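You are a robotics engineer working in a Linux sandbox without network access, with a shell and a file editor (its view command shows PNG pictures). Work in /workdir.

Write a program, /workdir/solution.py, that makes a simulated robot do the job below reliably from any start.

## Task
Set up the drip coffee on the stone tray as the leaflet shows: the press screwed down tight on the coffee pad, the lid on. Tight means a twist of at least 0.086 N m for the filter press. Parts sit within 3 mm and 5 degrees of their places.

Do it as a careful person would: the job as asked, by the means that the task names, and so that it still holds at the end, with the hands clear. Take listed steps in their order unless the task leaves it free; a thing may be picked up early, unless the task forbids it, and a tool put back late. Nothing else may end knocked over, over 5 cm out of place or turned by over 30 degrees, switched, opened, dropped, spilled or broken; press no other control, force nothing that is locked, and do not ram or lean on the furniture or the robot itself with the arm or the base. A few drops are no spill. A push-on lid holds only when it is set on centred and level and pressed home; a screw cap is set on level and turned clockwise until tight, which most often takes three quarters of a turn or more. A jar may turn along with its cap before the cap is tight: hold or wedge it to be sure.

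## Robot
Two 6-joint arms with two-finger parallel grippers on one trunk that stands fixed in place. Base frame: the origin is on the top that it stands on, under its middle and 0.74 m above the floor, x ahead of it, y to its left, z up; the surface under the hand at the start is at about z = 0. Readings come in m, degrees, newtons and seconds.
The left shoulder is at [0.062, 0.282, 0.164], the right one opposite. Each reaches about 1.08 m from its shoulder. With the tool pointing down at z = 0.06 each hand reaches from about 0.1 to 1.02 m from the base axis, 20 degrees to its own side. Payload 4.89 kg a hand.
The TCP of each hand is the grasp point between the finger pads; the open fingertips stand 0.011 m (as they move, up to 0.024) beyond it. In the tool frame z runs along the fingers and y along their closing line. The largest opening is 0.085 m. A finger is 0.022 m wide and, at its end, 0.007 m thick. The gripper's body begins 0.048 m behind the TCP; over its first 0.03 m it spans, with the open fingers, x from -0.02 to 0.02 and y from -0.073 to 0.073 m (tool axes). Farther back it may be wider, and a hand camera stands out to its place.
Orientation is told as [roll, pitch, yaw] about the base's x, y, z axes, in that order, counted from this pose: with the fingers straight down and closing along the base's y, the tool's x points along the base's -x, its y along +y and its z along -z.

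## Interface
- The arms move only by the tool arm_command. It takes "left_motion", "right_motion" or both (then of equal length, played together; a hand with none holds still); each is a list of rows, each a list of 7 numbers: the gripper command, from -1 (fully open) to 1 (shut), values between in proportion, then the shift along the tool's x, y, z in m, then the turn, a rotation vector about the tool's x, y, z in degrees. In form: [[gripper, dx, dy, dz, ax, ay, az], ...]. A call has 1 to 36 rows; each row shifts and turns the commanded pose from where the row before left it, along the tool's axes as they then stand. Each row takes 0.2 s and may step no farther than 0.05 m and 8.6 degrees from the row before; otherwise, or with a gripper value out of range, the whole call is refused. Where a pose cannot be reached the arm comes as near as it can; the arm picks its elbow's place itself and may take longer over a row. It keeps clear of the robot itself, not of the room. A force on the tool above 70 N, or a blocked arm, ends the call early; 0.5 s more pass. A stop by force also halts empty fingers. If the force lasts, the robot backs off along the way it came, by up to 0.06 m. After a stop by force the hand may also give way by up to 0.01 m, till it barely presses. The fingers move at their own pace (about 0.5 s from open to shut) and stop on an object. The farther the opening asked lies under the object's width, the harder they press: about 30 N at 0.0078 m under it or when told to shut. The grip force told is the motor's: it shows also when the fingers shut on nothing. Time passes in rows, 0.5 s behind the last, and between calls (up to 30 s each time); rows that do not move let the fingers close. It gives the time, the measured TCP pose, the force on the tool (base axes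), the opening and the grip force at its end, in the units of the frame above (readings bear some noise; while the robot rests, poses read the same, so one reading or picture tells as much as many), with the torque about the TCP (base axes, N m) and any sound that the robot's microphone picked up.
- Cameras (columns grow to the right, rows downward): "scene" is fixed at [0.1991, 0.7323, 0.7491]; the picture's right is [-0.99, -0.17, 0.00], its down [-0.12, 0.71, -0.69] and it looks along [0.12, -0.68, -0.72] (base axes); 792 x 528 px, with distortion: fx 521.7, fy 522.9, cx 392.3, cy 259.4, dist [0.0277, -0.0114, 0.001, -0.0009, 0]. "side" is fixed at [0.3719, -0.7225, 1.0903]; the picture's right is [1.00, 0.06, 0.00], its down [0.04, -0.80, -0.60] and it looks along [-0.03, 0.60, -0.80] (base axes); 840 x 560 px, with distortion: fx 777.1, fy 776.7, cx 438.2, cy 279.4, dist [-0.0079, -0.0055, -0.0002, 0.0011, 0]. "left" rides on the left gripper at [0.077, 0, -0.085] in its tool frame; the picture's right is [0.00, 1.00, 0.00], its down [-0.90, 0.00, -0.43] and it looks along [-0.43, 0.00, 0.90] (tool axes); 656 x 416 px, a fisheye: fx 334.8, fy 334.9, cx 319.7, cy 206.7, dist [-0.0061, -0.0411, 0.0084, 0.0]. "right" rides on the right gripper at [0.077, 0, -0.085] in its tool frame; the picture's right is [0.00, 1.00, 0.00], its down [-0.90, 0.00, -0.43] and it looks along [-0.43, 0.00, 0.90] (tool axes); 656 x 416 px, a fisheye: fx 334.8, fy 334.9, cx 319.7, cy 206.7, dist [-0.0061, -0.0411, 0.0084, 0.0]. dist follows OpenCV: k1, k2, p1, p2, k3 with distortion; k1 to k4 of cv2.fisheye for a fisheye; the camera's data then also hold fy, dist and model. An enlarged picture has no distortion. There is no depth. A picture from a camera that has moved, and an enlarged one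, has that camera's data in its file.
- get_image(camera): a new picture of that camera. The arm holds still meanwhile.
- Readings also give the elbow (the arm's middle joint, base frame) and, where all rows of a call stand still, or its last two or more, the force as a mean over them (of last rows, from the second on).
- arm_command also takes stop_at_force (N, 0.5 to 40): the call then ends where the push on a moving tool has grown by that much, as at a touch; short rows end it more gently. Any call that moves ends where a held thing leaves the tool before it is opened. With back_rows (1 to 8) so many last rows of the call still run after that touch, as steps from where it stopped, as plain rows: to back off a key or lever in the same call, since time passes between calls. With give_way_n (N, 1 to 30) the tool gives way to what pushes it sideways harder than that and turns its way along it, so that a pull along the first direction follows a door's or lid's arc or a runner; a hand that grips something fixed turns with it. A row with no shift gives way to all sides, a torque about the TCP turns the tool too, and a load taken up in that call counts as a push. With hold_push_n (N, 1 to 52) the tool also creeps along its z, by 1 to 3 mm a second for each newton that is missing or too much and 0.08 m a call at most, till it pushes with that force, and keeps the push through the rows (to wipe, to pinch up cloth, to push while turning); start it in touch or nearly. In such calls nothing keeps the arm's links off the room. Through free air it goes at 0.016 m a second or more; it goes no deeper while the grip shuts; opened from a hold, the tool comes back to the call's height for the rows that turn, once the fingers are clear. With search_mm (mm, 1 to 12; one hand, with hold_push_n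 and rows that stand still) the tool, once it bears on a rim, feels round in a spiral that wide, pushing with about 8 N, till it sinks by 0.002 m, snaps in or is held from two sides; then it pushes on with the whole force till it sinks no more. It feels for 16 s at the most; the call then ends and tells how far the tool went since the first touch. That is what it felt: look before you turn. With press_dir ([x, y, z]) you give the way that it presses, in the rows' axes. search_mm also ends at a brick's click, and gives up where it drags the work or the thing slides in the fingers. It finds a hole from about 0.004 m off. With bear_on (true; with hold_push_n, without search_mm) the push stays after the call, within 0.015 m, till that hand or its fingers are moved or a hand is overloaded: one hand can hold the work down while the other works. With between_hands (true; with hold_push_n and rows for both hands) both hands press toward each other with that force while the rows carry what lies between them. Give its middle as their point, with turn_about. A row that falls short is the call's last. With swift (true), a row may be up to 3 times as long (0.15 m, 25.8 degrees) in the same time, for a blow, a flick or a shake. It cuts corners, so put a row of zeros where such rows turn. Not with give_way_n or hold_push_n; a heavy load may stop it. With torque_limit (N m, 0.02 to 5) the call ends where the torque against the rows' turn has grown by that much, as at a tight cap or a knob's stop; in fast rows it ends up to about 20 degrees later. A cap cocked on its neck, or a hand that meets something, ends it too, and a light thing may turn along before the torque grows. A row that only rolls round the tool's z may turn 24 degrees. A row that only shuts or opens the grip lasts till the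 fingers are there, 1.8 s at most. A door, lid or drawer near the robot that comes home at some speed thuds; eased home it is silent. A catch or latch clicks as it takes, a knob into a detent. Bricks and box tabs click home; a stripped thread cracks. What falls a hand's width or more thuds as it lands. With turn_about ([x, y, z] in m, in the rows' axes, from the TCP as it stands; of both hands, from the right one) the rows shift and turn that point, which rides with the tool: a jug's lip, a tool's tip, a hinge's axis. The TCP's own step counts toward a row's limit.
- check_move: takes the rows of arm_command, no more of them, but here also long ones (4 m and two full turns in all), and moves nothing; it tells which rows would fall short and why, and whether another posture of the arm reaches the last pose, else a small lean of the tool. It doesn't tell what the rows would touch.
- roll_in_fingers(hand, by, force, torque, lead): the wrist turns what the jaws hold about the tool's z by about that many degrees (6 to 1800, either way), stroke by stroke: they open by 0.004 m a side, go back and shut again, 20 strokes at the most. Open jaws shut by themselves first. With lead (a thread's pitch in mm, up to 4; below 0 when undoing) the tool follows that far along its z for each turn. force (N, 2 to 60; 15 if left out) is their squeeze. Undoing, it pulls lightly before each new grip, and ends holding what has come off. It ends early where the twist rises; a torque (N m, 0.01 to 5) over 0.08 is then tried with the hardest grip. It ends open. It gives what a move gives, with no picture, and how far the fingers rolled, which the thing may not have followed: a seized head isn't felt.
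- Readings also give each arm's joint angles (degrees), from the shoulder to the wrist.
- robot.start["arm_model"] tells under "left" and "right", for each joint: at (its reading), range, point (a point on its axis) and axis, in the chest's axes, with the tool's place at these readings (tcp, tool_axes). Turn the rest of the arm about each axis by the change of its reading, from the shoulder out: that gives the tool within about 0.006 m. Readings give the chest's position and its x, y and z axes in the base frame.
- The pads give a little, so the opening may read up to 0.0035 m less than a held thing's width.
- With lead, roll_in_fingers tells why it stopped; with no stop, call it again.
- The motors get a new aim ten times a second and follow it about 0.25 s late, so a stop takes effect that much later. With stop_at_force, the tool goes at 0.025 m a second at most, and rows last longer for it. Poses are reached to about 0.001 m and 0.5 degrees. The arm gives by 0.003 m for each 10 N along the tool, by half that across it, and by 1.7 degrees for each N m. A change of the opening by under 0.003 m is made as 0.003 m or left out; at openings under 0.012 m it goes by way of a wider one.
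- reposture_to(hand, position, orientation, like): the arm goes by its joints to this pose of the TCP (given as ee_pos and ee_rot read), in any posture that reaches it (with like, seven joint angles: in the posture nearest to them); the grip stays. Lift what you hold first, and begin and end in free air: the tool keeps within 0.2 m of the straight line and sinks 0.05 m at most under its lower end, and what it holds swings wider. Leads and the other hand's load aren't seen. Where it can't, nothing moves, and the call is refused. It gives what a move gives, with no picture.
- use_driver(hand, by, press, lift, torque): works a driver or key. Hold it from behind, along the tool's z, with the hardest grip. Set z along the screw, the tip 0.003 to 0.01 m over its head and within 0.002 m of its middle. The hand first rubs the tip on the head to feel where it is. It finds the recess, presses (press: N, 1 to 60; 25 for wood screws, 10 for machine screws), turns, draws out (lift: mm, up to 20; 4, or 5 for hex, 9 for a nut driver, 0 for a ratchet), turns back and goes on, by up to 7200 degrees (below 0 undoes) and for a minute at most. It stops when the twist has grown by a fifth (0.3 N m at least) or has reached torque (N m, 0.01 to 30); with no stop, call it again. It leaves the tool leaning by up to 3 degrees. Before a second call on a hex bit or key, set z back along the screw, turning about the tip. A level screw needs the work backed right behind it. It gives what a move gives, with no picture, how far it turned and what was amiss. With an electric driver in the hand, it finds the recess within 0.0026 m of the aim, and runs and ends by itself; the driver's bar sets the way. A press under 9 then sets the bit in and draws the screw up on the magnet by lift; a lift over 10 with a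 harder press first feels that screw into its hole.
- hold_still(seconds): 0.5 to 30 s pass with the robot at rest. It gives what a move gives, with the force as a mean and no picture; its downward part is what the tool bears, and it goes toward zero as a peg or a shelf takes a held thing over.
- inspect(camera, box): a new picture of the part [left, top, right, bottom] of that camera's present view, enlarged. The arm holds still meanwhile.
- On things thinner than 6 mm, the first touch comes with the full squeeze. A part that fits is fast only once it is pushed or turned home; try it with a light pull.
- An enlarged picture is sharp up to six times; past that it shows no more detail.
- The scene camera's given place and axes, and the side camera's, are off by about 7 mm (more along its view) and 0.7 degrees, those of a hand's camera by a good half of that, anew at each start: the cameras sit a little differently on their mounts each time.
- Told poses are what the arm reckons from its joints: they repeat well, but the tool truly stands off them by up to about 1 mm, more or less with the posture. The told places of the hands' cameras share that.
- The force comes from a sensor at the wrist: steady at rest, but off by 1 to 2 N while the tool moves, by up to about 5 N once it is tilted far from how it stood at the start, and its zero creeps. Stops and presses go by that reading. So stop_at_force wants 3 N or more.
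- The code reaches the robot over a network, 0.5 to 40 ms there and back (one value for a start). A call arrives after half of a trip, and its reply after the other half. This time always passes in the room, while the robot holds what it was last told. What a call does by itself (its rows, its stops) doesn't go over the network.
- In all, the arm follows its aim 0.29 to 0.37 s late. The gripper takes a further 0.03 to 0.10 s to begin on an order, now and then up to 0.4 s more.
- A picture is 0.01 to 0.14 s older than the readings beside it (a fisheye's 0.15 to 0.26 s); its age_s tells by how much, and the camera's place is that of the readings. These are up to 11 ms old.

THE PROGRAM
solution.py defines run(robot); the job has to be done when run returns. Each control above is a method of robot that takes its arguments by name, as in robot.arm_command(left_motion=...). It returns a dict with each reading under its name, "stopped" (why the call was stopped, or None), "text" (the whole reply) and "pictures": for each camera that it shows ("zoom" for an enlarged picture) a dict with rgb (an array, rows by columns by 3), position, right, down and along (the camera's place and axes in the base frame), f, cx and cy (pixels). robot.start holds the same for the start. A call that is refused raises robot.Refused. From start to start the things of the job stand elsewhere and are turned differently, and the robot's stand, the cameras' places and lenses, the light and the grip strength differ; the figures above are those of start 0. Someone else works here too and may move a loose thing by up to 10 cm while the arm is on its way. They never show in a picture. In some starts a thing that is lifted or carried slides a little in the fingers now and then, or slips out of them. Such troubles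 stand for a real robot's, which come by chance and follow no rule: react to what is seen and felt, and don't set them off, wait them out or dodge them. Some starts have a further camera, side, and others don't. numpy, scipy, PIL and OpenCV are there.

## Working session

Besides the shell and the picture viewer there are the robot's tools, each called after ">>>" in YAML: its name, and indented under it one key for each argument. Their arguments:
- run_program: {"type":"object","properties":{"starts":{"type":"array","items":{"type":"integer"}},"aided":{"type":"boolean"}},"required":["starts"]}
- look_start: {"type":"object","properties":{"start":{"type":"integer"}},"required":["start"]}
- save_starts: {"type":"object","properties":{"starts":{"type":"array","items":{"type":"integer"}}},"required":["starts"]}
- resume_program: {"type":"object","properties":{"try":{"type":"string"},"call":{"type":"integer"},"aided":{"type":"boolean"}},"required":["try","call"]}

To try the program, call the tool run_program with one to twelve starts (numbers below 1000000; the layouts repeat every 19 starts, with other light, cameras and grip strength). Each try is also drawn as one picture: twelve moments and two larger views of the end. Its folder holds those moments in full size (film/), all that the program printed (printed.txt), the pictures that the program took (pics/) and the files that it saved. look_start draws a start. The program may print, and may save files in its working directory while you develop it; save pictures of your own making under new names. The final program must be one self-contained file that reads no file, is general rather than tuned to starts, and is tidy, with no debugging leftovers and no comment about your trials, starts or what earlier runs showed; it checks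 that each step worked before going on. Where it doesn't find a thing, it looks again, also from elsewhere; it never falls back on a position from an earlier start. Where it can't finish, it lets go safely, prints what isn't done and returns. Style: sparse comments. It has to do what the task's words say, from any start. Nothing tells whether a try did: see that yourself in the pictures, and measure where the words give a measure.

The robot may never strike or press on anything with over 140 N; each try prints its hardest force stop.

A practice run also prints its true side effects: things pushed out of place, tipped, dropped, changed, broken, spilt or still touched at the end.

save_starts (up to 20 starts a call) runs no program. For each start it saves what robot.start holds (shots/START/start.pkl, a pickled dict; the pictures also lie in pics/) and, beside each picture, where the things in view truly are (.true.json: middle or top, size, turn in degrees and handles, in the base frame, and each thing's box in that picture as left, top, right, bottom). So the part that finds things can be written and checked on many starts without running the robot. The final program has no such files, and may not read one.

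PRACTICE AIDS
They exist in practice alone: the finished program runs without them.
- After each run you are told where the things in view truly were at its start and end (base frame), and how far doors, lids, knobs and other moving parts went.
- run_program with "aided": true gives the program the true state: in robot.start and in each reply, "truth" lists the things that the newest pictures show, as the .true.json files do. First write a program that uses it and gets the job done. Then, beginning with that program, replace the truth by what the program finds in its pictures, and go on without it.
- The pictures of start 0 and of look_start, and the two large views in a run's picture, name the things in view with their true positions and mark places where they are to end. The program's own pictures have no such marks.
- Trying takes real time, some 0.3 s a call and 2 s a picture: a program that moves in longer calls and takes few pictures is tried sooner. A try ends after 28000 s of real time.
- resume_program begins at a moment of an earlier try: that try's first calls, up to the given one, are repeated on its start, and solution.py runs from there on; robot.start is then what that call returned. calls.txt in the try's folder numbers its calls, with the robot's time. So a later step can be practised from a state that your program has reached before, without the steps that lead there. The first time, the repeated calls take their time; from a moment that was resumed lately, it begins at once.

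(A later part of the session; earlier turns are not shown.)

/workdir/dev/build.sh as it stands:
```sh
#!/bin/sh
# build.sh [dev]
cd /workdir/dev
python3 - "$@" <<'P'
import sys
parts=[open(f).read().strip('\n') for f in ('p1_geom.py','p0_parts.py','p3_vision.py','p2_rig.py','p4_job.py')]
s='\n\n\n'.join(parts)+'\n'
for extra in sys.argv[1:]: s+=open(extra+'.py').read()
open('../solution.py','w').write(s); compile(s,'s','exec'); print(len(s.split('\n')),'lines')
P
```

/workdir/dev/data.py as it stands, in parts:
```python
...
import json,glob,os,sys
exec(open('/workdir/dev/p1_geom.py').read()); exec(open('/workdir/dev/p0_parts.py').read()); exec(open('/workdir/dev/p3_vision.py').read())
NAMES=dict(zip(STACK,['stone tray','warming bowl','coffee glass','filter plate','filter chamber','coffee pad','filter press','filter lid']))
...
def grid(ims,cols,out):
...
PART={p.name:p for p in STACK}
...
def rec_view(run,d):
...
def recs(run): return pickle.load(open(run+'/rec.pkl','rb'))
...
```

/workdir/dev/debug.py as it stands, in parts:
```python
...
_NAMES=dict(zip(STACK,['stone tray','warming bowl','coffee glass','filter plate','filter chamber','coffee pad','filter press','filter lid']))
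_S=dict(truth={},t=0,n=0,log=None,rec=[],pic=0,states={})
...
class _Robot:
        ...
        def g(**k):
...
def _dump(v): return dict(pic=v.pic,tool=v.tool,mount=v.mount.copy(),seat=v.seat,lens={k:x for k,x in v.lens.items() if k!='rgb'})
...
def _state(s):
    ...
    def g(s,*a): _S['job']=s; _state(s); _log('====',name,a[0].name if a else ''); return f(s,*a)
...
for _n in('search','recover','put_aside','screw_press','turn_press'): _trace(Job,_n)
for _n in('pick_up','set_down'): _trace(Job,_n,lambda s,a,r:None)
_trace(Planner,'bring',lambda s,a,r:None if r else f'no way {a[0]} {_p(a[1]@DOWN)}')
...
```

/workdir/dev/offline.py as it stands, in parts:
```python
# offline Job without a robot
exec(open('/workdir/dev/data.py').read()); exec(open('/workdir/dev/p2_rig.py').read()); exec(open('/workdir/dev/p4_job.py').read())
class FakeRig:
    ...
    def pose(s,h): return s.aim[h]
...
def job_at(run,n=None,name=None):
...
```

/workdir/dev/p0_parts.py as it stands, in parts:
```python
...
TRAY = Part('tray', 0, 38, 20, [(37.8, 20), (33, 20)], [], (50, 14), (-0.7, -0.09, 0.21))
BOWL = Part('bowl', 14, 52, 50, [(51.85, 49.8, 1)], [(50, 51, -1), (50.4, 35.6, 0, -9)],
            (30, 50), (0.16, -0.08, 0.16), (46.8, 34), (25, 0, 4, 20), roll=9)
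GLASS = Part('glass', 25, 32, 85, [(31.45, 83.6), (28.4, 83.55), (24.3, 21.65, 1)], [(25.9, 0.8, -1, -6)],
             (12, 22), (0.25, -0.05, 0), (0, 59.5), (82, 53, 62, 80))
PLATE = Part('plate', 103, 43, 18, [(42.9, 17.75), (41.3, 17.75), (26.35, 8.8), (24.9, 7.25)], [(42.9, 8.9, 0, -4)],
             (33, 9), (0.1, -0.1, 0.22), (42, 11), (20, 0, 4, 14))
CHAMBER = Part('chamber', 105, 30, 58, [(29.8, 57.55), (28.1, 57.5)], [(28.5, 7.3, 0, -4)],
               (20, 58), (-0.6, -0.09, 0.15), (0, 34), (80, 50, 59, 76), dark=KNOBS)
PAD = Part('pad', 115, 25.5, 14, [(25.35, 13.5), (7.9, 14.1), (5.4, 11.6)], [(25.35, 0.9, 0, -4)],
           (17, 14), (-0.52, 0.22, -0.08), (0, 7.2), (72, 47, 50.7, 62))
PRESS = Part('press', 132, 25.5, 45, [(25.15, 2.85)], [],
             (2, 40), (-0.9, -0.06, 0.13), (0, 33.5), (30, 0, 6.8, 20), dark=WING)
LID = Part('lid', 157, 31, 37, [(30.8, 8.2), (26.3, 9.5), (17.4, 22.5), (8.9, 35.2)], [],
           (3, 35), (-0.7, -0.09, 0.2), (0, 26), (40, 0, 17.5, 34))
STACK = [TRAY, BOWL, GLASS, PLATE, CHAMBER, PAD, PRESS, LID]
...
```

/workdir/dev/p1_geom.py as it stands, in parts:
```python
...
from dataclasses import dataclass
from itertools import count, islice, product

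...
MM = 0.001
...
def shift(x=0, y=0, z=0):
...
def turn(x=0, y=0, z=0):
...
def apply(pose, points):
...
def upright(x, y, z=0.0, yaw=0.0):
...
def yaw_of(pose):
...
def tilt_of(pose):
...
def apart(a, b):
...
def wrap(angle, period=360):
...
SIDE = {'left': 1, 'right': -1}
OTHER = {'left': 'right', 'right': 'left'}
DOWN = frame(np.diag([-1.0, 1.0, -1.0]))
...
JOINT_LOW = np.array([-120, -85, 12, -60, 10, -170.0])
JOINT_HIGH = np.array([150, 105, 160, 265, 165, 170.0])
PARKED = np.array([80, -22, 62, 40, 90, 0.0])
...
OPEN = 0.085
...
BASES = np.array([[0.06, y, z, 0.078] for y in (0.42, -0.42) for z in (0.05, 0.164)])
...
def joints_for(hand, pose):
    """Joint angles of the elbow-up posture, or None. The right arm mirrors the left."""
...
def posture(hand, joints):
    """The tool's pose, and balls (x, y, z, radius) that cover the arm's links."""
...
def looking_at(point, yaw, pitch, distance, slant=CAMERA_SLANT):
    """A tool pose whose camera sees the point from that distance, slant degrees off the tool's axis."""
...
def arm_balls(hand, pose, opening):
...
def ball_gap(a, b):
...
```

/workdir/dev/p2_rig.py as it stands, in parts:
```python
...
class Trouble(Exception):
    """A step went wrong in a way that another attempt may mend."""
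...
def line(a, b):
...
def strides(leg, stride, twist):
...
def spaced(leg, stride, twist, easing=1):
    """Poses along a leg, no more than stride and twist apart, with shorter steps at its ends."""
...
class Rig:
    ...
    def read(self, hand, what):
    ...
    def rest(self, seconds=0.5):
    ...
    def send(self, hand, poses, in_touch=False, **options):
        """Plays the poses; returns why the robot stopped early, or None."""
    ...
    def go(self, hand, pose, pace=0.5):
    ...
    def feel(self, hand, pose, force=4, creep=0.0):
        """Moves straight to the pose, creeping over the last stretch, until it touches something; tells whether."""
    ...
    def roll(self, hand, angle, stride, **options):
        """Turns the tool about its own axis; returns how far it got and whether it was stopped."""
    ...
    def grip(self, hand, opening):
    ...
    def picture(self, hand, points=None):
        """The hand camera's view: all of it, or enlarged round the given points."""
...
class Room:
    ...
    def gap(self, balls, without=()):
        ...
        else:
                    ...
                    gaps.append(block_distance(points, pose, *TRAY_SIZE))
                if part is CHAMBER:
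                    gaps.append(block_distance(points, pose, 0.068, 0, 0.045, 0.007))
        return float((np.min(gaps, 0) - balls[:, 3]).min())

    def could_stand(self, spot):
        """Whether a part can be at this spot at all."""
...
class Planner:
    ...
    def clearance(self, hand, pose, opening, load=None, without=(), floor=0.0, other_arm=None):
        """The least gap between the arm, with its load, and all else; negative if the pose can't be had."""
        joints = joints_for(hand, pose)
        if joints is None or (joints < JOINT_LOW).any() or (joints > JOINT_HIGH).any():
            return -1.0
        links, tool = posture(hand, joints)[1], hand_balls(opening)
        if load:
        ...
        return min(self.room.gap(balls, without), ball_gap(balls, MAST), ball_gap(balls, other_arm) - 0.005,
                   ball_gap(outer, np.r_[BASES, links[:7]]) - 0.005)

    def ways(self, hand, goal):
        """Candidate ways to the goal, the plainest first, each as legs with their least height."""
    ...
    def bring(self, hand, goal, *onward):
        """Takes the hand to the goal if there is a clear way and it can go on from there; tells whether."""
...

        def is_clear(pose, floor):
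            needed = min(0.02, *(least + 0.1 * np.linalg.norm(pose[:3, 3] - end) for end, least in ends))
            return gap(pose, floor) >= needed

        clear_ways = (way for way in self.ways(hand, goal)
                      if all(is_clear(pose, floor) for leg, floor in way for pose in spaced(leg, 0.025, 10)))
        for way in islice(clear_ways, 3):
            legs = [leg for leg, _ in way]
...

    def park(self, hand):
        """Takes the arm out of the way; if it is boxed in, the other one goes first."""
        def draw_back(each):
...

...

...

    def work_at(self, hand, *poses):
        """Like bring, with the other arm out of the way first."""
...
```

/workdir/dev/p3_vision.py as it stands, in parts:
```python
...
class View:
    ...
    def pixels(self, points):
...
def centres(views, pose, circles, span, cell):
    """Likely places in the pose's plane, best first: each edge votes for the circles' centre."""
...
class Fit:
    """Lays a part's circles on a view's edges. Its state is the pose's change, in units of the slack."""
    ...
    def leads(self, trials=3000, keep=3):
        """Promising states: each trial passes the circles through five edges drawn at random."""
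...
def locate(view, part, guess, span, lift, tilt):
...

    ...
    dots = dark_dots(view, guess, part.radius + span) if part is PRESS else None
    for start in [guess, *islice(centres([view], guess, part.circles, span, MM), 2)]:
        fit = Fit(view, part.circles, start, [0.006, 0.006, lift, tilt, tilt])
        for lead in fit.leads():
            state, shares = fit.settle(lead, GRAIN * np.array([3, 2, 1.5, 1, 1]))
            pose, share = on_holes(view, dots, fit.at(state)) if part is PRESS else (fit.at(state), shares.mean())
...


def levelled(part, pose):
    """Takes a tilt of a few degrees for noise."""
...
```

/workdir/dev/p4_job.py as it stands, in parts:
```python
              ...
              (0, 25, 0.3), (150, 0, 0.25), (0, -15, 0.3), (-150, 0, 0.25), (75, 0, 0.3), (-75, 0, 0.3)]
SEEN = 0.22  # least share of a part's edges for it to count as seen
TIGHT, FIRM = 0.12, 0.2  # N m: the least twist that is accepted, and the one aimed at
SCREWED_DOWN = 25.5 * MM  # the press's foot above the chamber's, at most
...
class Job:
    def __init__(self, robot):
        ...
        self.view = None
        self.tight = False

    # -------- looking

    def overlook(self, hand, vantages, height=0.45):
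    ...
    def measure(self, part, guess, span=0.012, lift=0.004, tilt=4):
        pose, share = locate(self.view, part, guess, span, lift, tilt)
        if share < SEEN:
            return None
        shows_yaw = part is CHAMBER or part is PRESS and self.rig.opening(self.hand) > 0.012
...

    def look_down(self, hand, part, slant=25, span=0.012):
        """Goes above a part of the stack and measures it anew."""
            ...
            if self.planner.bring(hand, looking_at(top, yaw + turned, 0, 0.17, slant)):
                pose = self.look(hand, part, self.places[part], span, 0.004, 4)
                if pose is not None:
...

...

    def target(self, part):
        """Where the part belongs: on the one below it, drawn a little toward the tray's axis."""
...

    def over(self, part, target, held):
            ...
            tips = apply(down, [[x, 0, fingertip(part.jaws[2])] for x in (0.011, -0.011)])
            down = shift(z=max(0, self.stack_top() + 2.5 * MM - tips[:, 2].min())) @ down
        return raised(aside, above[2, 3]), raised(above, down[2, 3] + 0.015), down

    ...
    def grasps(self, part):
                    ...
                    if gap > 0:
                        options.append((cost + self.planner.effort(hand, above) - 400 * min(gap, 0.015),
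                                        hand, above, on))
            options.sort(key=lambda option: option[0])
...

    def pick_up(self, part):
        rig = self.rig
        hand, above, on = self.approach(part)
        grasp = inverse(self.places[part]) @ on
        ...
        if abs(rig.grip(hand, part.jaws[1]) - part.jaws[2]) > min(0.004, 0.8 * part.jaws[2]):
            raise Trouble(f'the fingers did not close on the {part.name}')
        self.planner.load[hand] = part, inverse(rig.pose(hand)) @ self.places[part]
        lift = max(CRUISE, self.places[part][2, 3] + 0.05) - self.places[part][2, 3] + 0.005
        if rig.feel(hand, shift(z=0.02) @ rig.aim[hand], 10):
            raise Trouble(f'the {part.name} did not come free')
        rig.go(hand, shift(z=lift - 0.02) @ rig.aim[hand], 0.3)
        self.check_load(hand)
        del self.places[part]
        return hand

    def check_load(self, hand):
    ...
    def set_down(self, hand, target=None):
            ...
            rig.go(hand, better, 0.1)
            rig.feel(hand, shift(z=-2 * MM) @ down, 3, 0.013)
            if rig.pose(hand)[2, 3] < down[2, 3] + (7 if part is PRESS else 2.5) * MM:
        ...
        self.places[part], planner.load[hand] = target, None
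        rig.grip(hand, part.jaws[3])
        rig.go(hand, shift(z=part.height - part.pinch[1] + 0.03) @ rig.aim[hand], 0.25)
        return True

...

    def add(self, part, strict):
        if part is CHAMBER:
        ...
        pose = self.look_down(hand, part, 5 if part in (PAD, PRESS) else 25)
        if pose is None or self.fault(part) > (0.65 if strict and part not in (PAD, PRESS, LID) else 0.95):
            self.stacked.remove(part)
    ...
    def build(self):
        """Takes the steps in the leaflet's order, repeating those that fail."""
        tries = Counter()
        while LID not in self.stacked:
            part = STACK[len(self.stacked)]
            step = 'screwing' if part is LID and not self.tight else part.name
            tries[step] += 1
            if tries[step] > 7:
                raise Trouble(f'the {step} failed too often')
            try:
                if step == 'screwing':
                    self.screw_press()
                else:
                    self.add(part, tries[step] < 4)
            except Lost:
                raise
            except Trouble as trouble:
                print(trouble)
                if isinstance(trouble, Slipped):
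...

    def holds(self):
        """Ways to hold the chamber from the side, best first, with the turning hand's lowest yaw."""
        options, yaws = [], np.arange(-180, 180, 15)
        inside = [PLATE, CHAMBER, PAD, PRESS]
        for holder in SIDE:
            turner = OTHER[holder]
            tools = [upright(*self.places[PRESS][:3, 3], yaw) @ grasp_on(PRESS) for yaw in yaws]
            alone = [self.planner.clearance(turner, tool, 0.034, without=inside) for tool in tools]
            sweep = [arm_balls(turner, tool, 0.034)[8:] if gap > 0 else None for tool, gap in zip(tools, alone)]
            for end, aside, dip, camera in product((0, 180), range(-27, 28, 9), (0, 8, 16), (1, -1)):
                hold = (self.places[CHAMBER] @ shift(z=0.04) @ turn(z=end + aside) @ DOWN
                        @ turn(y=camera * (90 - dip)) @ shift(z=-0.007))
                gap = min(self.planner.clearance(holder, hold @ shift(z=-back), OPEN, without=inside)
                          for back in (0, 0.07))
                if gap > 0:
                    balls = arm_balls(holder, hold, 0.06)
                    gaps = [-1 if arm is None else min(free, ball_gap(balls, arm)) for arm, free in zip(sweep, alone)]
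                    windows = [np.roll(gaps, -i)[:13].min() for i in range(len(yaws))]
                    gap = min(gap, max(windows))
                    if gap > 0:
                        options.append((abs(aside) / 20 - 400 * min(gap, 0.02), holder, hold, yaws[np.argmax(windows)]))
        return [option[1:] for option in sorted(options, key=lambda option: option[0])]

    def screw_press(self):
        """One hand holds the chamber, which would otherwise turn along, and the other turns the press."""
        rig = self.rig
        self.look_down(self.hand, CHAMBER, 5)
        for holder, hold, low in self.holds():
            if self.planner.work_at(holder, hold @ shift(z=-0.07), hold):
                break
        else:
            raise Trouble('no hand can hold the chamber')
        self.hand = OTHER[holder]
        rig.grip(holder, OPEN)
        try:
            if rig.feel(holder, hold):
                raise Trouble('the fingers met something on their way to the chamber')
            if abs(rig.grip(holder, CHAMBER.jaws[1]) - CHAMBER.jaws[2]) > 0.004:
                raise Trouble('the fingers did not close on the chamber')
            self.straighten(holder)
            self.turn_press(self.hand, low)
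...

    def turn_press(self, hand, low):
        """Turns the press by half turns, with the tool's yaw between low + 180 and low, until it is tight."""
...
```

```bash
cd /workdir && cat > dev/sub.py <<'P'
def sub(f,a,b):
    f='/workdir/dev/'+f; s=open(f).read(); assert s.count(a)==1,(f,s.count(a),a); open(f,'w').write(s.replace(a,b))
def between(f,a,b,new):
    f='/workdir/dev/'+f; s=open(f).read(); i=s.index(a); k=s.index(b,i) if b else len(s); open(f,'w').write(s[:i]+new+s[k:])
P
python3 - <<'P'
exec(open('/workdir/dev/sub.py').read())
sub('p3_vision.py','''    for start in [guess, *islice(centres([view], guess, part.circles, span, MM), 2)]:
        fit = Fit(view, part.circles, start, [0.006, 0.006, lift, tilt, tilt])
        for lead in fit.leads():
''','''    levels = [guess @ shift(z=-sunk) for sunk in np.arange(0, 3 * lift, 0.007)]
    for start in chain(levels, *(islice(centres([view], level, part.circles, span, MM), 2) for level in levels)):
        fit = Fit(view, part.circles, start, [0.006, 0.006, lift, tilt, tilt])
        for lead in [np.zeros(5), *fit.leads()]:
''')
sub('p1_geom.py','import count, islice','import chain, count, islice')
P
cat > dev/refit.py <<'P'
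exec(open('/workdir/dev/data.py').read())
# refit.py runs... : refit all recorded looks, compare with truth
import collections,time
PRI=dict(approach=(.016,.002,2),pick_up=(.006,.002,2),set_down=(.012,.002,2),check_load=(.012,.006,6),look_down=(.012,.004,4))
res=collections.defaultdict(list); only=os.environ.get('ONLY','').split()
for run in [g for a in sys.argv[1:] for g in sorted(glob.glob(f'/workdir/runs/{a}*'))]:
    for r in recs(run):
        if 'view' not in r or r['kind']=='look_inside' or only and r['part']+'.'+r['kind'] not in only: continue
        part=PART[r['part']]; t=r['truth'].get(NAMES[part])
        if not t: continue
        v=rec_view(run,r['view']); t0=time.time(); p,m=locate(v,part,r['guess'],*PRI.get(r['kind'],(.012,.004,4)))
        e=(apply(p,[0,0,t['size'][2]/2])-t['centre'])*1000; g=(apply(r['guess'],[0,0,t['size'][2]/2])-t['centre'])*1000
        if np.linalg.norm(e)>2.8 or abs(tilt_of(p)-t['tilt'])>3: print('  ',run[14:],r['view']['pic'],r['kind'],r['part'],e.round(0),round(tilt_of(p)),t['tilt'],'share %.2f'%m,'guess off',g.round(0))
        else: res[part.name,r['kind']].append([*e,tilt_of(p)-t['tilt'],m,time.time()-t0])
for k in sorted(res):
    a=np.array(res[k]); print('%-8s %-10s n%2d'%(*k,len(a)),'sd',a[:,:4].std(0).round(1),'share %.2f..%.2f'%(a[:,4].min(),a[:,4].max()),'cpu %.1f'%a[:,5].mean())
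P
ONLY="bowl.check_load chamber.look_down pad.look_down chamber.approach lid.approach lid.pick_up bowl.pick_up plate.pick_up press.pick_up" python3 dev/refit.py 017
```

```text
   017_start25 236 approach chamber [ 5. -1. -6.] 4 0 share 0.44 guess off [24. -2.  0.]
   017_start25 325 look_down pad [-0. -1. -1.] 4 0 share 0.63 guess off [ 0. -2. -1.]
   017_start27 113 check_load bowl [ 0.  7. 15.] 1 13 share 0.25 guess off [2. 7. 9.]
   017_start30 132 pick_up bowl [ 77. -37.  -0.] 1 0 share 0.03 guess off [ 82. -37.  -0.]
   017_start30 321 look_down pad [-1.  0. -3.] 2 0 share 0.59 guess off [-2.  1. -2.]
   017_start32 196 pick_up plate [-43.  36.  -9.] 1 23 share 0.05 guess off [-48.  41.  -9.]
   017_start33 273 pick_up press [ -25. -101.   -0.] 0 0 share 0.02 guess off [-26. -90.  -0.]
   017_start33 440 approach lid [-3.  4.  2.] 1 129 share 0.24 guess off [-5. 13.  1.]
   017_start33 445 pick_up lid [ 1.  8. 14.] 4 128 share 0.22 guess off [-3.  0. 10.]
   017_start33 455 approach lid [-3.  1.  9.] 8 128 share 0.26 guess off [-3.  0. 10.]
   017_start33 460 pick_up lid [-3.  9. 14.] 7 128 share 0.27 guess off [-3.  1.  9.]
   017_start33 470 approach lid [-3.  1.  8.] 9 128 share 0.24 guess off [-3.  1.  9.]
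   017_start33 475 pick_up lid [-4.  4.  8.] 11 128 share 0.16 guess off [-3.  1.  6.]
   017_start33 485 approach lid [-3.  2.  6.] 15 128 share 0.24 guess off [-3.  1.  6.]
   017_start33 490 pick_up lid [-3.  3.  5.] 15 128 share 0.15 guess off [-3.  2.  6.]
   017_start33 501 approach lid [-3.  2.  6.] 17 128 share 0.27 guess off [-3.  2.  6.]
   017_start33 506 pick_up lid [-5.  4.  8.] 18 128 share 0.16 guess off [-3.  1.  6.]
   017_start33 516 approach lid [-2. 10. 10.] 17 128 share 0.24 guess off [-3.  1.  6.]
   017_start34 165 pick_up plate [  0. 101.  -1.] 1 0 share 0.05 guess off [ 3. 95.  0.]
   017_start34 283 look_down pad [ 1.  0. -1.] 3 0 share 0.67 guess off [ 1.  0. -1.]
bowl     check_load n25 sd [0.6 0.4 0.4 0.5] share 0.37..0.50 cpu 0.7
bowl     pick_up    n12 sd [0.8 0.3 0.2 0.1] share 0.40..0.56 cpu 0.2
chamber  approach   n22 sd [0.6 0.6 0.3 0.1] share 0.74..0.78 cpu 0.2
chamber  look_down  n101 sd [0.7 0.4 0.3 0.4] share 0.53..0.76 cpu 0.8
lid      approach   n 7 sd [0.6 0.5 0.3 0.1] share 0.97..1.00 cpu 0.2
lid      pick_up    n 7 sd [0.7 0.6 0.2 0.2] share 0.75..0.84 cpu 0.2
pad      look_down  n 8 sd [0.5 0.7 0.7 1.1] share 0.61..0.68 cpu 0.4
plate    pick_up    n14 sd [0.9 0.7 0.1 0.1] share 0.61..0.71 cpu 0.3
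press    pick_up    n11 sd [0.7 0.5 0.2 0.1] share 0.74..0.87 cpu 0.1
```

```bash
cd /workdir && python3 - <<'P'
exec(open('/workdir/dev/data.py').read())
ims=[]
for run,name in (('runs/017_start22','coffee glass'),('runs/017_start33','filter lid'),('runs/015_start3','filter chamber')):
    R=[r for r in recs(run) if r['kind']=='survey' and (r['truth'][name].get('tilt') or 0)>45]
    print(run,[len(r['views']) for r in R],R[-1]['truth'][name])
    t=R[-1]['truth'][name]; k=0
    for d in [d for r in R for d in r['views']]:
        v=rec_view(run,d); p=v.pixels(np.array(t['centre'])).astype(int)
        if 50<p[0]<600 and 50<p[1]<360 and k<6:
            k+=1; im=v.lens['rgb'][p[1]-50:p[1]+50,p[0]-50:p[0]+50,::-1]; ims.append(cv2.resize(im,None,fx=2.1,fy=2.1,interpolation=cv2.INTER_CUBIC))
    ims+= [ims[-1]*0]*(6-k)
grid(ims,6,'v/a.png')
P
```

```text
runs/017_start22 [3, 8, 8, 8] {'name': 'coffee glass', 'centre': [0.031, -0.202, 0.029], 'size': [0.063, 0.063, 0.085], 'yaw': -4.0, 'tilt': 86, 'foot_top_z': [-0.006, 0.063]}Traceback (most recent call last):
  File "<stdin>", line 5, in <module>
IndexError: list index out of range
```

View /workdir/v/a.png

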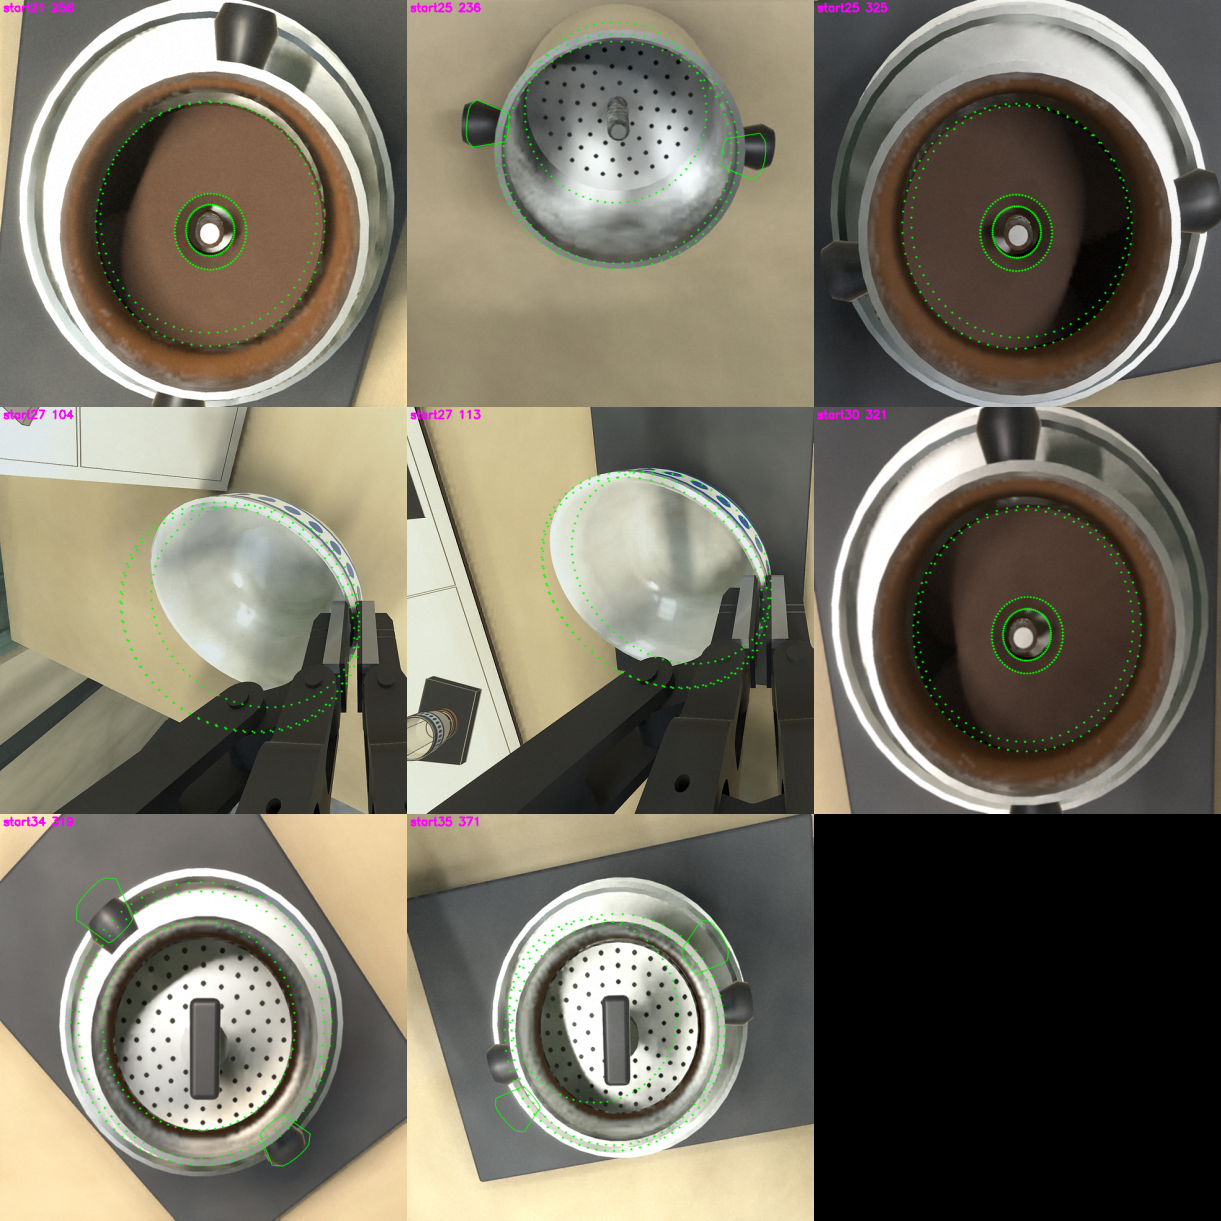

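```bash
cd /workdir && python3 - <<'P'
exec(open('/workdir/dev/sub.py').read())
R='p2_rig.py'
sub(R,'''        if joints is None or (joints < JOINT_LOW).any() or (joints > JOINT_HIGH).any():
            return -1.0
''','''        if joints is None:
            return -1.0
''')
sub(R,'''                   ball_gap(outer, np.r_[BASES, links[:7]]) - 0.005)
''','''                   ball_gap(outer, np.r_[BASES, links[:7]]) - 0.005,
                   0.003 * np.minimum(joints - JOINT_LOW, JOINT_HIGH - joints).min())
''')
sub(R,'''"""The least gap between the arm, with its load, and all else; negative if the pose can't be had."""''','''"""The least gap between the arm, with its load, and all else. A joint near its limit counts as one."""''')
sub(R,'''        def is_clear(pose, floor):
            needed = min(0.02, *(least + 0.1 * np.linalg.norm(pose[:3, 3] - end) for end, least in ends))
            return gap(pose, floor) >= needed

        clear_ways = (way for way in self.ways(hand, goal)
                      if all(is_clear(pose, floor) for leg, floor in way for pose in spaced(leg, 0.025, 10)))
''','''        def is_clear(pose, floor, margin):
            needed = min(margin, *(least + 0.1 * np.linalg.norm(pose[:3, 3] - end) for end, least in ends))
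            return gap(pose, floor) >= needed

        clear_ways = (way for margin in (0.02, 0.008) for way in self.ways(hand, goal)
                      if all(is_clear(pose, floor, margin) for leg, floor in way for pose in spaced(leg, 0.025, 10)))
''')
between(R,'    def park(self, hand):','    def work_at','''    def draw_back(self, hand):
        goal = posture(hand, PARKED)[0]
        return strides(line(self.rig.aim[hand], goal), 0.02, 5) < 1 or self.bring(hand, goal)

    def park(self, hand):
        """Takes the arm out of the way; if it is boxed in, the other one goes first."""
        if not self.draw_back(hand) and not (self.draw_back(OTHER[hand]) and self.draw_back(hand)):
            raise Trouble(f'the {hand} arm has no clear way back')

    def effort(self, hand, pose):
        """A cost for going to this pose, which also counts an awkward posture."""
        joints, now = joints_for(hand, pose), joints_for(hand, self.rig.aim[hand])
        change = 0 if now is None else np.linalg.norm(joints - now)
        awkward = [45 - joints[2], joints[2] - 150, abs(joints[4] - 90) - 60, (abs(joints[5]) - 140) / 2]
        return change / 100 + np.maximum(awkward, 0).sum() / 10

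''')
sub('p0_parts.py',"(42, 11), (20, 0, 4, 14))","(41, 11), (20, 0, 4, 9))")
J='p4_job.py'
sub(J,"SEEN = 0.22  # least share of a part's edges for it to count as seen\n","")
sub(J,"        if share < SEEN:\n","        if share < (0.25 if part is BOWL else 0.38):\n")
sub(J,"        self.tight = False\n","        self.tight = False\n        self.failures = 0\n        self.dice = np.random.default_rng(0)\n")
sub(J,"    def target(self, part):",'''    def whim(self):
        """A little chance among the costs, so that a step that has failed is tried another way."""
        return self.dice.uniform(0, 1.5 * self.failures)

    def target(self, part):''')
sub(J,"options.append((cost + self.planner.effort(hand, above) - 400 * min(gap, 0.015),\n                                        hand, above, on))",
      "options.append((cost + self.planner.effort(hand, above) - 400 * min(gap, 0.015) + self.whim(),\n                                        hand, above, on))")
sub(J,"def look_down(self, hand, part, slant=25, span=0.012):","def look_down(self, hand, part, slant=25):")
sub(J,"self.places[part], span, 0.004, 4)","self.places[part], 0.012, 0.004, 4)")
sub(J,'''    def pick_up(self, part):
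        rig = self.rig
''','''    def take_hold(self, part):
        rig = self.rig
''')
sub(J,'''            raise Trouble(f'the fingers did not close on the {part.name}')
        self.planner.load[hand] = part''','''            raise Trouble(f'the fingers did not close on the {part.name}')
        return hand

    def let_go(self, hand, part):
        self.rig.grip(hand, part.jaws[3])
        self.rig.go(hand, shift(z=part.height - part.pinch[1] + 0.03) @ self.rig.aim[hand], 0.25)

    def pick_up(self, part):
        rig, hand = self.rig, self.take_hold(part)
        self.planner.load[hand] = part''')
sub(J,'''        rig.grip(hand, part.jaws[3])
        rig.go(hand, shift(z=part.height - part.pinch[1] + 0.03) @ rig.aim[hand], 0.25)
        return True''','''        self.let_go(hand, part)
        return True''')
sub(J,"rig.feel(hand, shift(z=-2 * MM) @ down, 3, 0.013)","rig.feel(hand, shift(z=MM if part is PLATE else -1.5 * MM) @ down, 3, 0.013)")
sub(J,"self.stack_top() + 2.5 * MM - tips","self.stack_top() + 2 * MM - tips")
sub(J,'''        if pose is None or self.fault(part) > (0.65 if strict and part not in (PAD, PRESS, LID) else 0.95):''',
'''        allowed = 2 if part in (PAD, PRESS) else 0.65 if self.failures < 3 and part is not LID else 0.9
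        if pose is None or self.fault(part) > allowed:''')
sub(J,"def add(self, part, strict):","def add(self, part):")
between(J,"        tries = Counter()","            except Lost:",'''        tries = Counter()
        while LID not in self.stacked:
            part = STACK[len(self.stacked)]
            step = 'screwing' if part is LID and not self.tight else part.name
            self.failures = tries[step]
            tries[step] += 1
            if self.failures > 7:
                raise Trouble(f'the {step} failed too often')
            try:
                if step == 'screwing':
                    self.screw_press()
                else:
                    self.add(part)
                if part is LID and step == 'screwing':
                    self.straighten()
''')
between(J,"    def holds(self):","    def turn_press",'''    def holds(self):
        """Ways to hold the chamber from the side, best first, with the turning hand's lowest yaw."""
        options, yaws = [], np.arange(-180, 180, 15)
        inside = [PLATE, CHAMBER, PAD, PRESS]
        for holder in SIDE:
            turner = OTHER[holder]
            tools = [upright(*self.places[PRESS][:3, 3], yaw) @ grasp_on(PRESS) for yaw in yaws]
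            alone = [self.planner.clearance(turner, tool, 0.034, without=inside) for tool in tools]
            sweep = [arm_balls(turner, tool, 0.034)[8:] if gap > 0 else None for tool, gap in zip(tools, alone)]
            for end, aside, dip, camera in product((0, 180), range(-27, 28, 9), (0, 8, 16), (1, -1)):
                hold = (self.places[CHAMBER] @ shift(z=0.04) @ turn(z=end + aside) @ DOWN
                        @ turn(y=camera * (90 - dip)) @ shift(z=-0.007))
                gap = min(self.planner.clearance(holder, hold @ shift(z=-back), OPEN, without=inside)
                          for back in (0, 0.07))
                if gap > 0:
                    balls = arm_balls(holder, hold, 0.06)
                    gaps = [-1 if arm is None else min(free, ball_gap(balls, arm), ball_gap(balls[-20:], arm) / 3)
                            for arm, free in zip(sweep, alone)]
                    windows = [np.roll(gaps, -i)[:13].min() for i in range(len(yaws))]
                    if max(windows) > 0:
                        cost = abs(aside) / 20 + self.planner.effort(holder, hold) / 2 + self.whim()
                        cost -= 400 * min(gap, 0.02) + 400 * min(max(windows), 0.02)
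                        options.append((cost, holder, hold, yaws[np.argmax(windows)]))
        return [option[1:] for option in sorted(options, key=lambda option: option[0])]

    def screw_press(self):
        """One hand holds the chamber, which would otherwise turn along, and the other turns the press."""
        rig = self.rig
        self.look_inside()
        for holder, hold, low in self.holds():
            if self.planner.work_at(holder, hold @ shift(z=-0.07), hold):
                break
        else:
            raise Trouble('no hand can hold the chamber')
        self.hand = OTHER[holder]
        rig.grip(holder, OPEN)
        try:
            if rig.feel(holder, hold):
                raise Trouble('the fingers met something on their way to the chamber')
            if abs(rig.grip(holder, CHAMBER.jaws[1]) - CHAMBER.jaws[2]) > 0.004:
                raise Trouble('the fingers did not close on the chamber')
            if self.look_down(self.hand, PRESS, 5) is None:
                raise Trouble('the press was not seen in the chamber')
            self.turn_press(self.hand, low)
        finally:
            rig.grip(holder, OPEN)
            self.planner.draw_back(self.hand)
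            rig.feel(holder, hold @ shift(z=-0.07), 10)
        self.planner.park(holder)
        self.look_inside()
        if (self.places[PRESS] - self.places[CHAMBER])[2, 3] > SCREWED_DOWN:
            raise Trouble('the press did not go down on the pad')
        self.tight = True

    def look_inside(self):
        """Measures the chamber and the press in it."""
        chamber = self.look_down(self.hand, CHAMBER, 5)
        press = None if chamber is None else self.measure(PRESS, upright(*chamber[:2, 3], PRESS.seat - MM))
        if press is None:
            raise Trouble('the press was not seen in the chamber')
        self.places[PRESS] = levelled(PRESS, press)

    def straighten(self):
        """Slides and turns the chamber into line if the screwing has moved it."""
        tray = self.places[TRAY]
        axis = upright(*(tray + self.places[GLASS])[:2, 3] / 2)
        for _ in range(3):
            chamber = self.places[CHAMBER]
            if apart(chamber, axis) < 1.3 * MM and abs(wrap(yaw_of(tray) - yaw_of(chamber), 180)) < 2.2:
                return
            hand = self.take_hold(CHAMBER)
            chamber = self.places[CHAMBER]
            mend = axis @ turn(z=wrap(yaw_of(tray) - yaw_of(chamber), 180)) @ shift(*-chamber[:2, 3])
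            self.rig.send(hand, spaced(line(self.rig.aim[hand], mend @ self.rig.aim[hand]), MM, 2), True)
            self.let_go(hand, CHAMBER)
            self.look_inside()

''')
sub(J,'''                if part is LID and step == 'screwing':
                    self.straighten()
''','')
sub(J,'''        if part is CHAMBER:
            self.check_tray()
''','''        if part is CHAMBER:
            self.check_tray()
        if part is LID:
            self.straighten()
''')
sub('debug.py',"for _n in('pick_up','set_down')","for _n in('pick_up','set_down','straighten')")
P
dev/build.sh debug; python3 - <<'P'
exec(open('/workdir/dev/offline.py').read())
np.set_printoptions(precision=0)
import time
for run in sorted(glob.glob('runs/01[67]*')):
    try: j=job_at(run,name='press')
    except IndexError: continue
    j.failures=0; j.dice=np.random.default_rng(0)
    o=j.holds(); h,hold,low=o[0]; t=OTHER[h]; A=arm_balls(h,hold,.06)
    g=min(ball_gap(A[-20:],arm_balls(t,upright(*j.places[PRESS][:3,3],y)@grasp_on(PRESS),.034)) for y in range(low,low+181,15))
    g2=min(ball_gap(A,arm_balls(t,upright(*j.places[PRESS][:3,3],y)@grasp_on(PRESS),.034)[-20:]) for y in range(low,low+181,15))
    t0=time.time(); ok=j.planner.bring(h,hold@shift(z=-.07))
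    print(run[5:],len(o),h,joints_for(h,hold),'cam up' if hold[2,0]>0 else 'cam dn','dip %.0f'%np.degrees(np.arcsin(-hold[2,2])),'links %.0f %.0f'%(g*1000,g2*1000),'room %.0f'%(1000*j.planner.clearance(h,hold,OPEN,without=STACK[3:])),ok,round(time.time()-t0,1))
P
```

```text
1497 lines
016_start20 14 left [  6.  18. 128.  56.  21.   0.] cam up dip 0 links 100 161 room 26 True 0.1
016_start21 12 right [ 41.  46. 118. 235.  27. -16.] cam dn dip 8 links 137 133 room 26 True 0.3
016_start23 10 left [ -9.   5. 146.  61.  30.   0.] cam up dip 0 links 66 118 room 25 True 1.1
016_start24 21 right [51. 41. 86. 37. 31.  0.] cam up dip 0 links 99 118 room 25 True 0.3
016_start26 10 right [  41.   41.   82.   62.   17. -153.] cam dn dip 8 links 113 133 room 21 True 0.1
016_start28 7 right [  29.   27.  107.   69.   19. -157.] cam dn dip 8 links 113 178 room 25 True 0.1
017_start25 1 right [  37.   47.   71.   84.   19. -126.] cam dn dip 16 links 110 161 room 27 True 0.1
017_start27 21 right [ 23.  43. 132. 247.  27. -16.] cam dn dip 8 links 138 159 room 26 True 1.4
017_start29 14 left [-10.  19. 126.  55.  59.   0.] cam up dip 0 links 29 29 room 25 True 0.1
017_start30 28 right [ 32.  45. 121. 242.  34. -12.] cam dn dip 8 links 138 177 room 25 True 0.3
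017_start31 28 right [ 30.  46. 118. 238.  29. -14.] cam dn dip 8 links 138 177 room 26 True 0.3
017_start32 9 left [ 52.  33. 148. 239. 149.  28.] cam dn dip 16 links 45 60 room 26 True 0.2
017_start33 29 left [-11.  23. 119.  52.  35.   0.] cam up dip 0 links 100 125 room 26 True 0.1
017_start34 12 right [ 57.  43. 133. 256. 130.   7.] cam dn dip 8 links 86 119 room 26 True 0.3
017_start35 10 left [ 57.  45. 125. 251. 110.   3.] cam dn dip 8 links 124 173 room 26 True 0.3
017_start36 23 left [-16.  11. 138.  59.  25.   0.] cam up dip 0 links 98 144 room 25 True 0.1
017_start37 19 left [-32.   7. 143.  60.  31.   0.] cam up dip 0 links 68 117 room 25 True 0.1
```

```bash
cd /workdir && python3 - <<'P'
exec(open('/workdir/dev/offline.py').read())
np.set_printoptions(precision=0)
for run in ('runs/017_start25','runs/017_start29'):
    j=job_at(run,name='press'); print(run,j.places[CHAMBER][:2,3]*1000,yaw_of(j.places[CHAMBER]))
    yaws=np.arange(-180,180,15); inside=[PLATE,CHAMBER,PAD,PRESS]
    for holder in SIDE:
        t=OTHER[holder]; tools=[upright(*j.places[PRESS][:3,3],y)@grasp_on(PRESS) for y in yaws]
        alone=[j.planner.clearance(t,T,.034,without=inside) for T in tools]; sweep=[arm_balls(t,T,.034)[8:] if g>0 else None for T,g in zip(tools,alone)]
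        for end,camera in product((0,180),(1,-1)):
            row=[]
            for aside in range(-32,33,8):
                best=None
                for dip in (0,8,16,24):
                    hold=j.places[CHAMBER]@shift(z=.04)@turn(z=end+aside)@DOWN@turn(y=camera*(90-dip))@shift(z=-.007)
                    gap=min(j.planner.clearance(holder,hold@shift(z=-b),OPEN,without=inside) for b in(0,.05))
                    if gap>0:
                        B=arm_balls(holder,hold,.06)
                        gs=[-1 if a is None else min(f,ball_gap(B,a),ball_gap(B[-20:],a)/3) for a,f in zip(sweep,alone)]
                        w=max(np.roll(gs,-i)[:13].min() for i in range(24))
                        if best is None or min(w,gap)>min(best[:2]): best=(w,gap,dip)
                row.append('   -    ' if best is None else '%3.0f/%2.0f/%-2d'%(best[0]*1000,best[1]*1000,best[2]))
            print(holder[0],end,camera,' '.join(row))
P
```

```text
runs/017_start25 [391. 293.] 165.3253501194809
l 0 1    -        -        -        -        -        -        -        -        -    
l 0 -1 -80/ 5/24    -        -        -        -        -        -        -        -    
l 180 1 -78/27/16 -63/18/16 -47/27/24 -33/19/24 -35/ 8/24 -33/ 1/24    -     -34/ 2/24 -10/ 2/8 
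l 180 -1    -        -        -        -        -        -        -        -        -    
r 0 1    -        -        -        -     -36/ 1/24 -34/19/24 -35/27/24 -24/13/16 -18/ 1/8 
r 0 -1  11/22/16  12/18/16  -5/27/24  -5/19/24    -        -        -        -        -    
r 180 1  -0/ 2/8  -17/18/16 -35/27/24 -33/19/24    -        -        -        -        -    
r 180 -1    -        -        -        -     -13/ 1/24 -20/19/24 -16/27/24  -5/27/24  -2/26/16
runs/017_start29 [254. 189.] 14.47054662161685
l 0 1 -14/26/8   -9/26/8   -5/26/8    1/26/8   -0/26/8    1/26/8    4/25/0    8/25/0   10/25/0 
l 0 -1    -        -        -       7/ 2/16  11/ 5/16  -5/ 6/24    -        -     -51/19/24
l 180 1    -        -        -     -18/ 2/16 -19/ 5/16 -33/ 6/24    -        -     -51/19/24
l 180 -1    -        -        -        -        -        -      -6/ 2/24  -5/ 7/24  -6/11/24
r 0 1  18/20/0   18/ 9/0   18/ 3/0   18/ 1/0  -18/26/16 -33/12/24    -        -        -    
r 0 -1 -37/27/24 -16/27/24  -6/ 4/24    -        -        -        -        -        -    
r 180 1 -37/27/24 -34/27/24 -19/ 3/16    -        -        -        -        -        -    
r 180 -1  11/26/16  11/22/16  11/13/16  12/ 5/16  -5/13/24  -5/ 4/24    -        -        -    
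```

```bash
cd /workdir && python3 - <<'P'
exec(open('/workdir/dev/sub.py').read())
J='p4_job.py'
s=open('dev/'+J).read().replace('shift(z=-0.07)','shift(z=-0.06)').replace('for back in (0, 0.07)','for back in (0, 0.06)').replace('range(-27, 28, 9), (0, 8, 16)','range(-32, 33, 8), (0, 8, 16)'); open('dev/'+J,'w').write(s)
P
python3 - <<'P'
exec(open('/workdir/dev/offline.py').read())
np.set_printoptions(precision=0)
L=[]
for s in range(19):
    T={t['name']:t for f in glob.glob(f'shots/{s}/pics/*.true.json') for t in (lambda j:j if isinstance(j,list) else j.get('things',j))(json.load(open(f)))}
    L.append((T['stone tray']['centre'][:2],T['leaflet']['centre'][:2] if 'leaflet' in T else None))
print([(round(a[0]*1000),round(a[1]*1000),round(b[0]*1000),round(b[1]*1000)) for a,b in L if b])
rng=np.random.default_rng(1); j=job_at('runs/017_start25',name='press'); j.failures=0; j.dice=rng
j.places.pop(LID); bad=0; N=0
for k in range(90):
    (x,y),lf=L[k%19]
    if lf is None: continue
    x+=rng.normal()*.02; y+=rng.normal()*.04; yaw=rng.uniform(-180,180); N+=1
    j.room.leaflet=upright(max(lf[0]-.096,x+.13),lf[1],0,0)
    for p in STACK[:-1]: j.places[p]=upright(x,y,p.seat,yaw)
    o=j.holds()
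    if len(o)<3: print(round(x*1000),round(y*1000),round(yaw),len(o)); bad+=not o
print(bad,N)
P
```

```text
[(213, 80, 634, 166), (285, 30, 589, 66), (247, 211, 624, 130), (335, 16, 635, 14), (216, 91, 635, -19), (79, 156, 542, 111), (391, 293, 649, 105), (263, 246, 627, 271), (350, 87, 636, 121), (270, 117, 536, 178), (253, 189, 641, 235), (352, 162, 612, 198), (364, 164, 589, -9), (359, 167, 652, 107), (381, 138, 609, 124), (365, 6, 634, 40), (355, -123, 619, -170), (328, 123, 637, 185), (341, 186, 639, 223)]
30 181 -48 0
1 90
```

```bash
cd /workdir && cat dev/mkresume.py; python3 dev/mkresume.py 017_start36 | head -3
```

```text
# mkresume.py run call : writes dev/resume.py with the job's state at that call
import sys,glob,pickle,base64
st=pickle.load(open(glob.glob(f'/workdir/runs/{sys.argv[1]}*')[0]+'/states.pkl','rb'))
if len(sys.argv)<3: print({n:(len(s['stacked']),s['tight']) for n,s in st.items()}); sys.exit()
open('/workdir/dev/resume.py','w').write('''
import base64 as _b64
_ST=_pk.loads(_b64.b64decode(%r))
def _rinit(s,robot):
    s.robot=robot; s.readings=robot.start
    s.offset,s.mount,s.seat,s.jaws,s.lens=(_ST[k] for k in('offset','mount','seat','jaws','lens')); s.aim={h:s.pose(h) for h in SIDE}
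Rig.__init__=_rinit
def _bear(s):
    P={p.name:p for p in STACK}; s.places.update({P[n]:m for n,m in _ST['places'].items()}); s.stacked=[P[n] for n in _ST['stacked']]
    s.hand,s.room.leaflet,s.tight=_ST['hand'],_ST['leaflet'],_ST['tight']; s.rig.rest()
Job.get_bearings=_bear
'''%base64.b64encode(pickle.dumps(st[int(sys.argv[2])])))
{88: (1, False), 121: (2, False), 151: (3, False), 181: (4, False), 223: (5, False), 260: (6, False), 298: (7, False), 380: (7, True)}
```

```bash
cd /workdir && cat > dev/tip.py <<'P'

def _tip(job,part,lean,rng,z=0.085):
    rig,pl=job.rig,job.planner
    hand=job.pick_up(part)
    for _ in range(3000):
        x,y,yaw=rng.uniform(.15,.48),rng.uniform(-.35,.45),rng.uniform(-180,180)
        if job.room.gap(np.array([[x,y,.01,0]]))<0.075: continue
        tool=shift(x,y,z)@turn(z=yaw)@DOWN@turn(y=lean)
        if pl.clearance(hand,tool,OPEN,pl.load[hand])>0.006 and pl.work_at(hand,tool): break
    else: raise Trouble('no tip spot')
    pl.load[hand]=None; rig.grip(hand,OPEN); rig.rest(1); rig.go(hand,shift(z=.1)@rig.aim[hand]); rig.rest(3)
    job.places[part]=upright(x,y)
P
cat > dev/tipshots.py <<'P'

def _build(job):
    rng=np.random.default_rng(int(job.places[TRAY][0,3]*1e6)); _S['job']=job
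    for part,lean in ((GLASS,75),(CHAMBER,80),(PRESS,100),(LID,105)):
        try: _tip(job,part,lean,rng,0.095 if lean>90 else 0.075)
        except Trouble as e: print(part.name,e); continue
        job.rig.picture(job.hand); t=_S['truth'][_NAMES[part]]; job.places[part]=upright(*t['centre'][:2])
    views=job.survey(0)
    _S['rec'].append(dict(kind='survey',views=[_dump(v) for v in views],truth=dict(_S['truth']),leaflet=job.room.leaflet,places={p.name:m for p,m in job.places.items()}))
    for part in (GLASS,CHAMBER,PRESS,LID):
        t=_S['truth'][_NAMES[part]]; c=np.array(t['centre']); print(t); vs=[]; job.places[part]=upright(*c[:2])
        for yaw in range(0,360,60):
            for hand in (job.hand,OTHER[job.hand]):
                if job.planner.work_at(hand,looking_at(c,yaw,-12,0.25)):
                    job.hand=hand; vs.append(job.rig.picture(hand,c+np.array(list(product((-.05,.05),(-.05,.05),(-.02,.03)))))); break
        _S['rec'].append(dict(kind='close',part=part.name,views=[_dump(v) for v in vs],truth=dict(_S['truth'])))
    _state(job)
Job.build=_build
P
dev/build.sh debug tip tipshots; python3 -c "
exec(open('/workdir/dev/p1_geom.py').read()); print((DOWN@turn(y=80))[:3,:3].round(2))"
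```

```text
1527 lines
[[-0.17  0.   -0.98]
 [ 0.    1.    0.  ]
 [ 0.98  0.   -0.17]]
```

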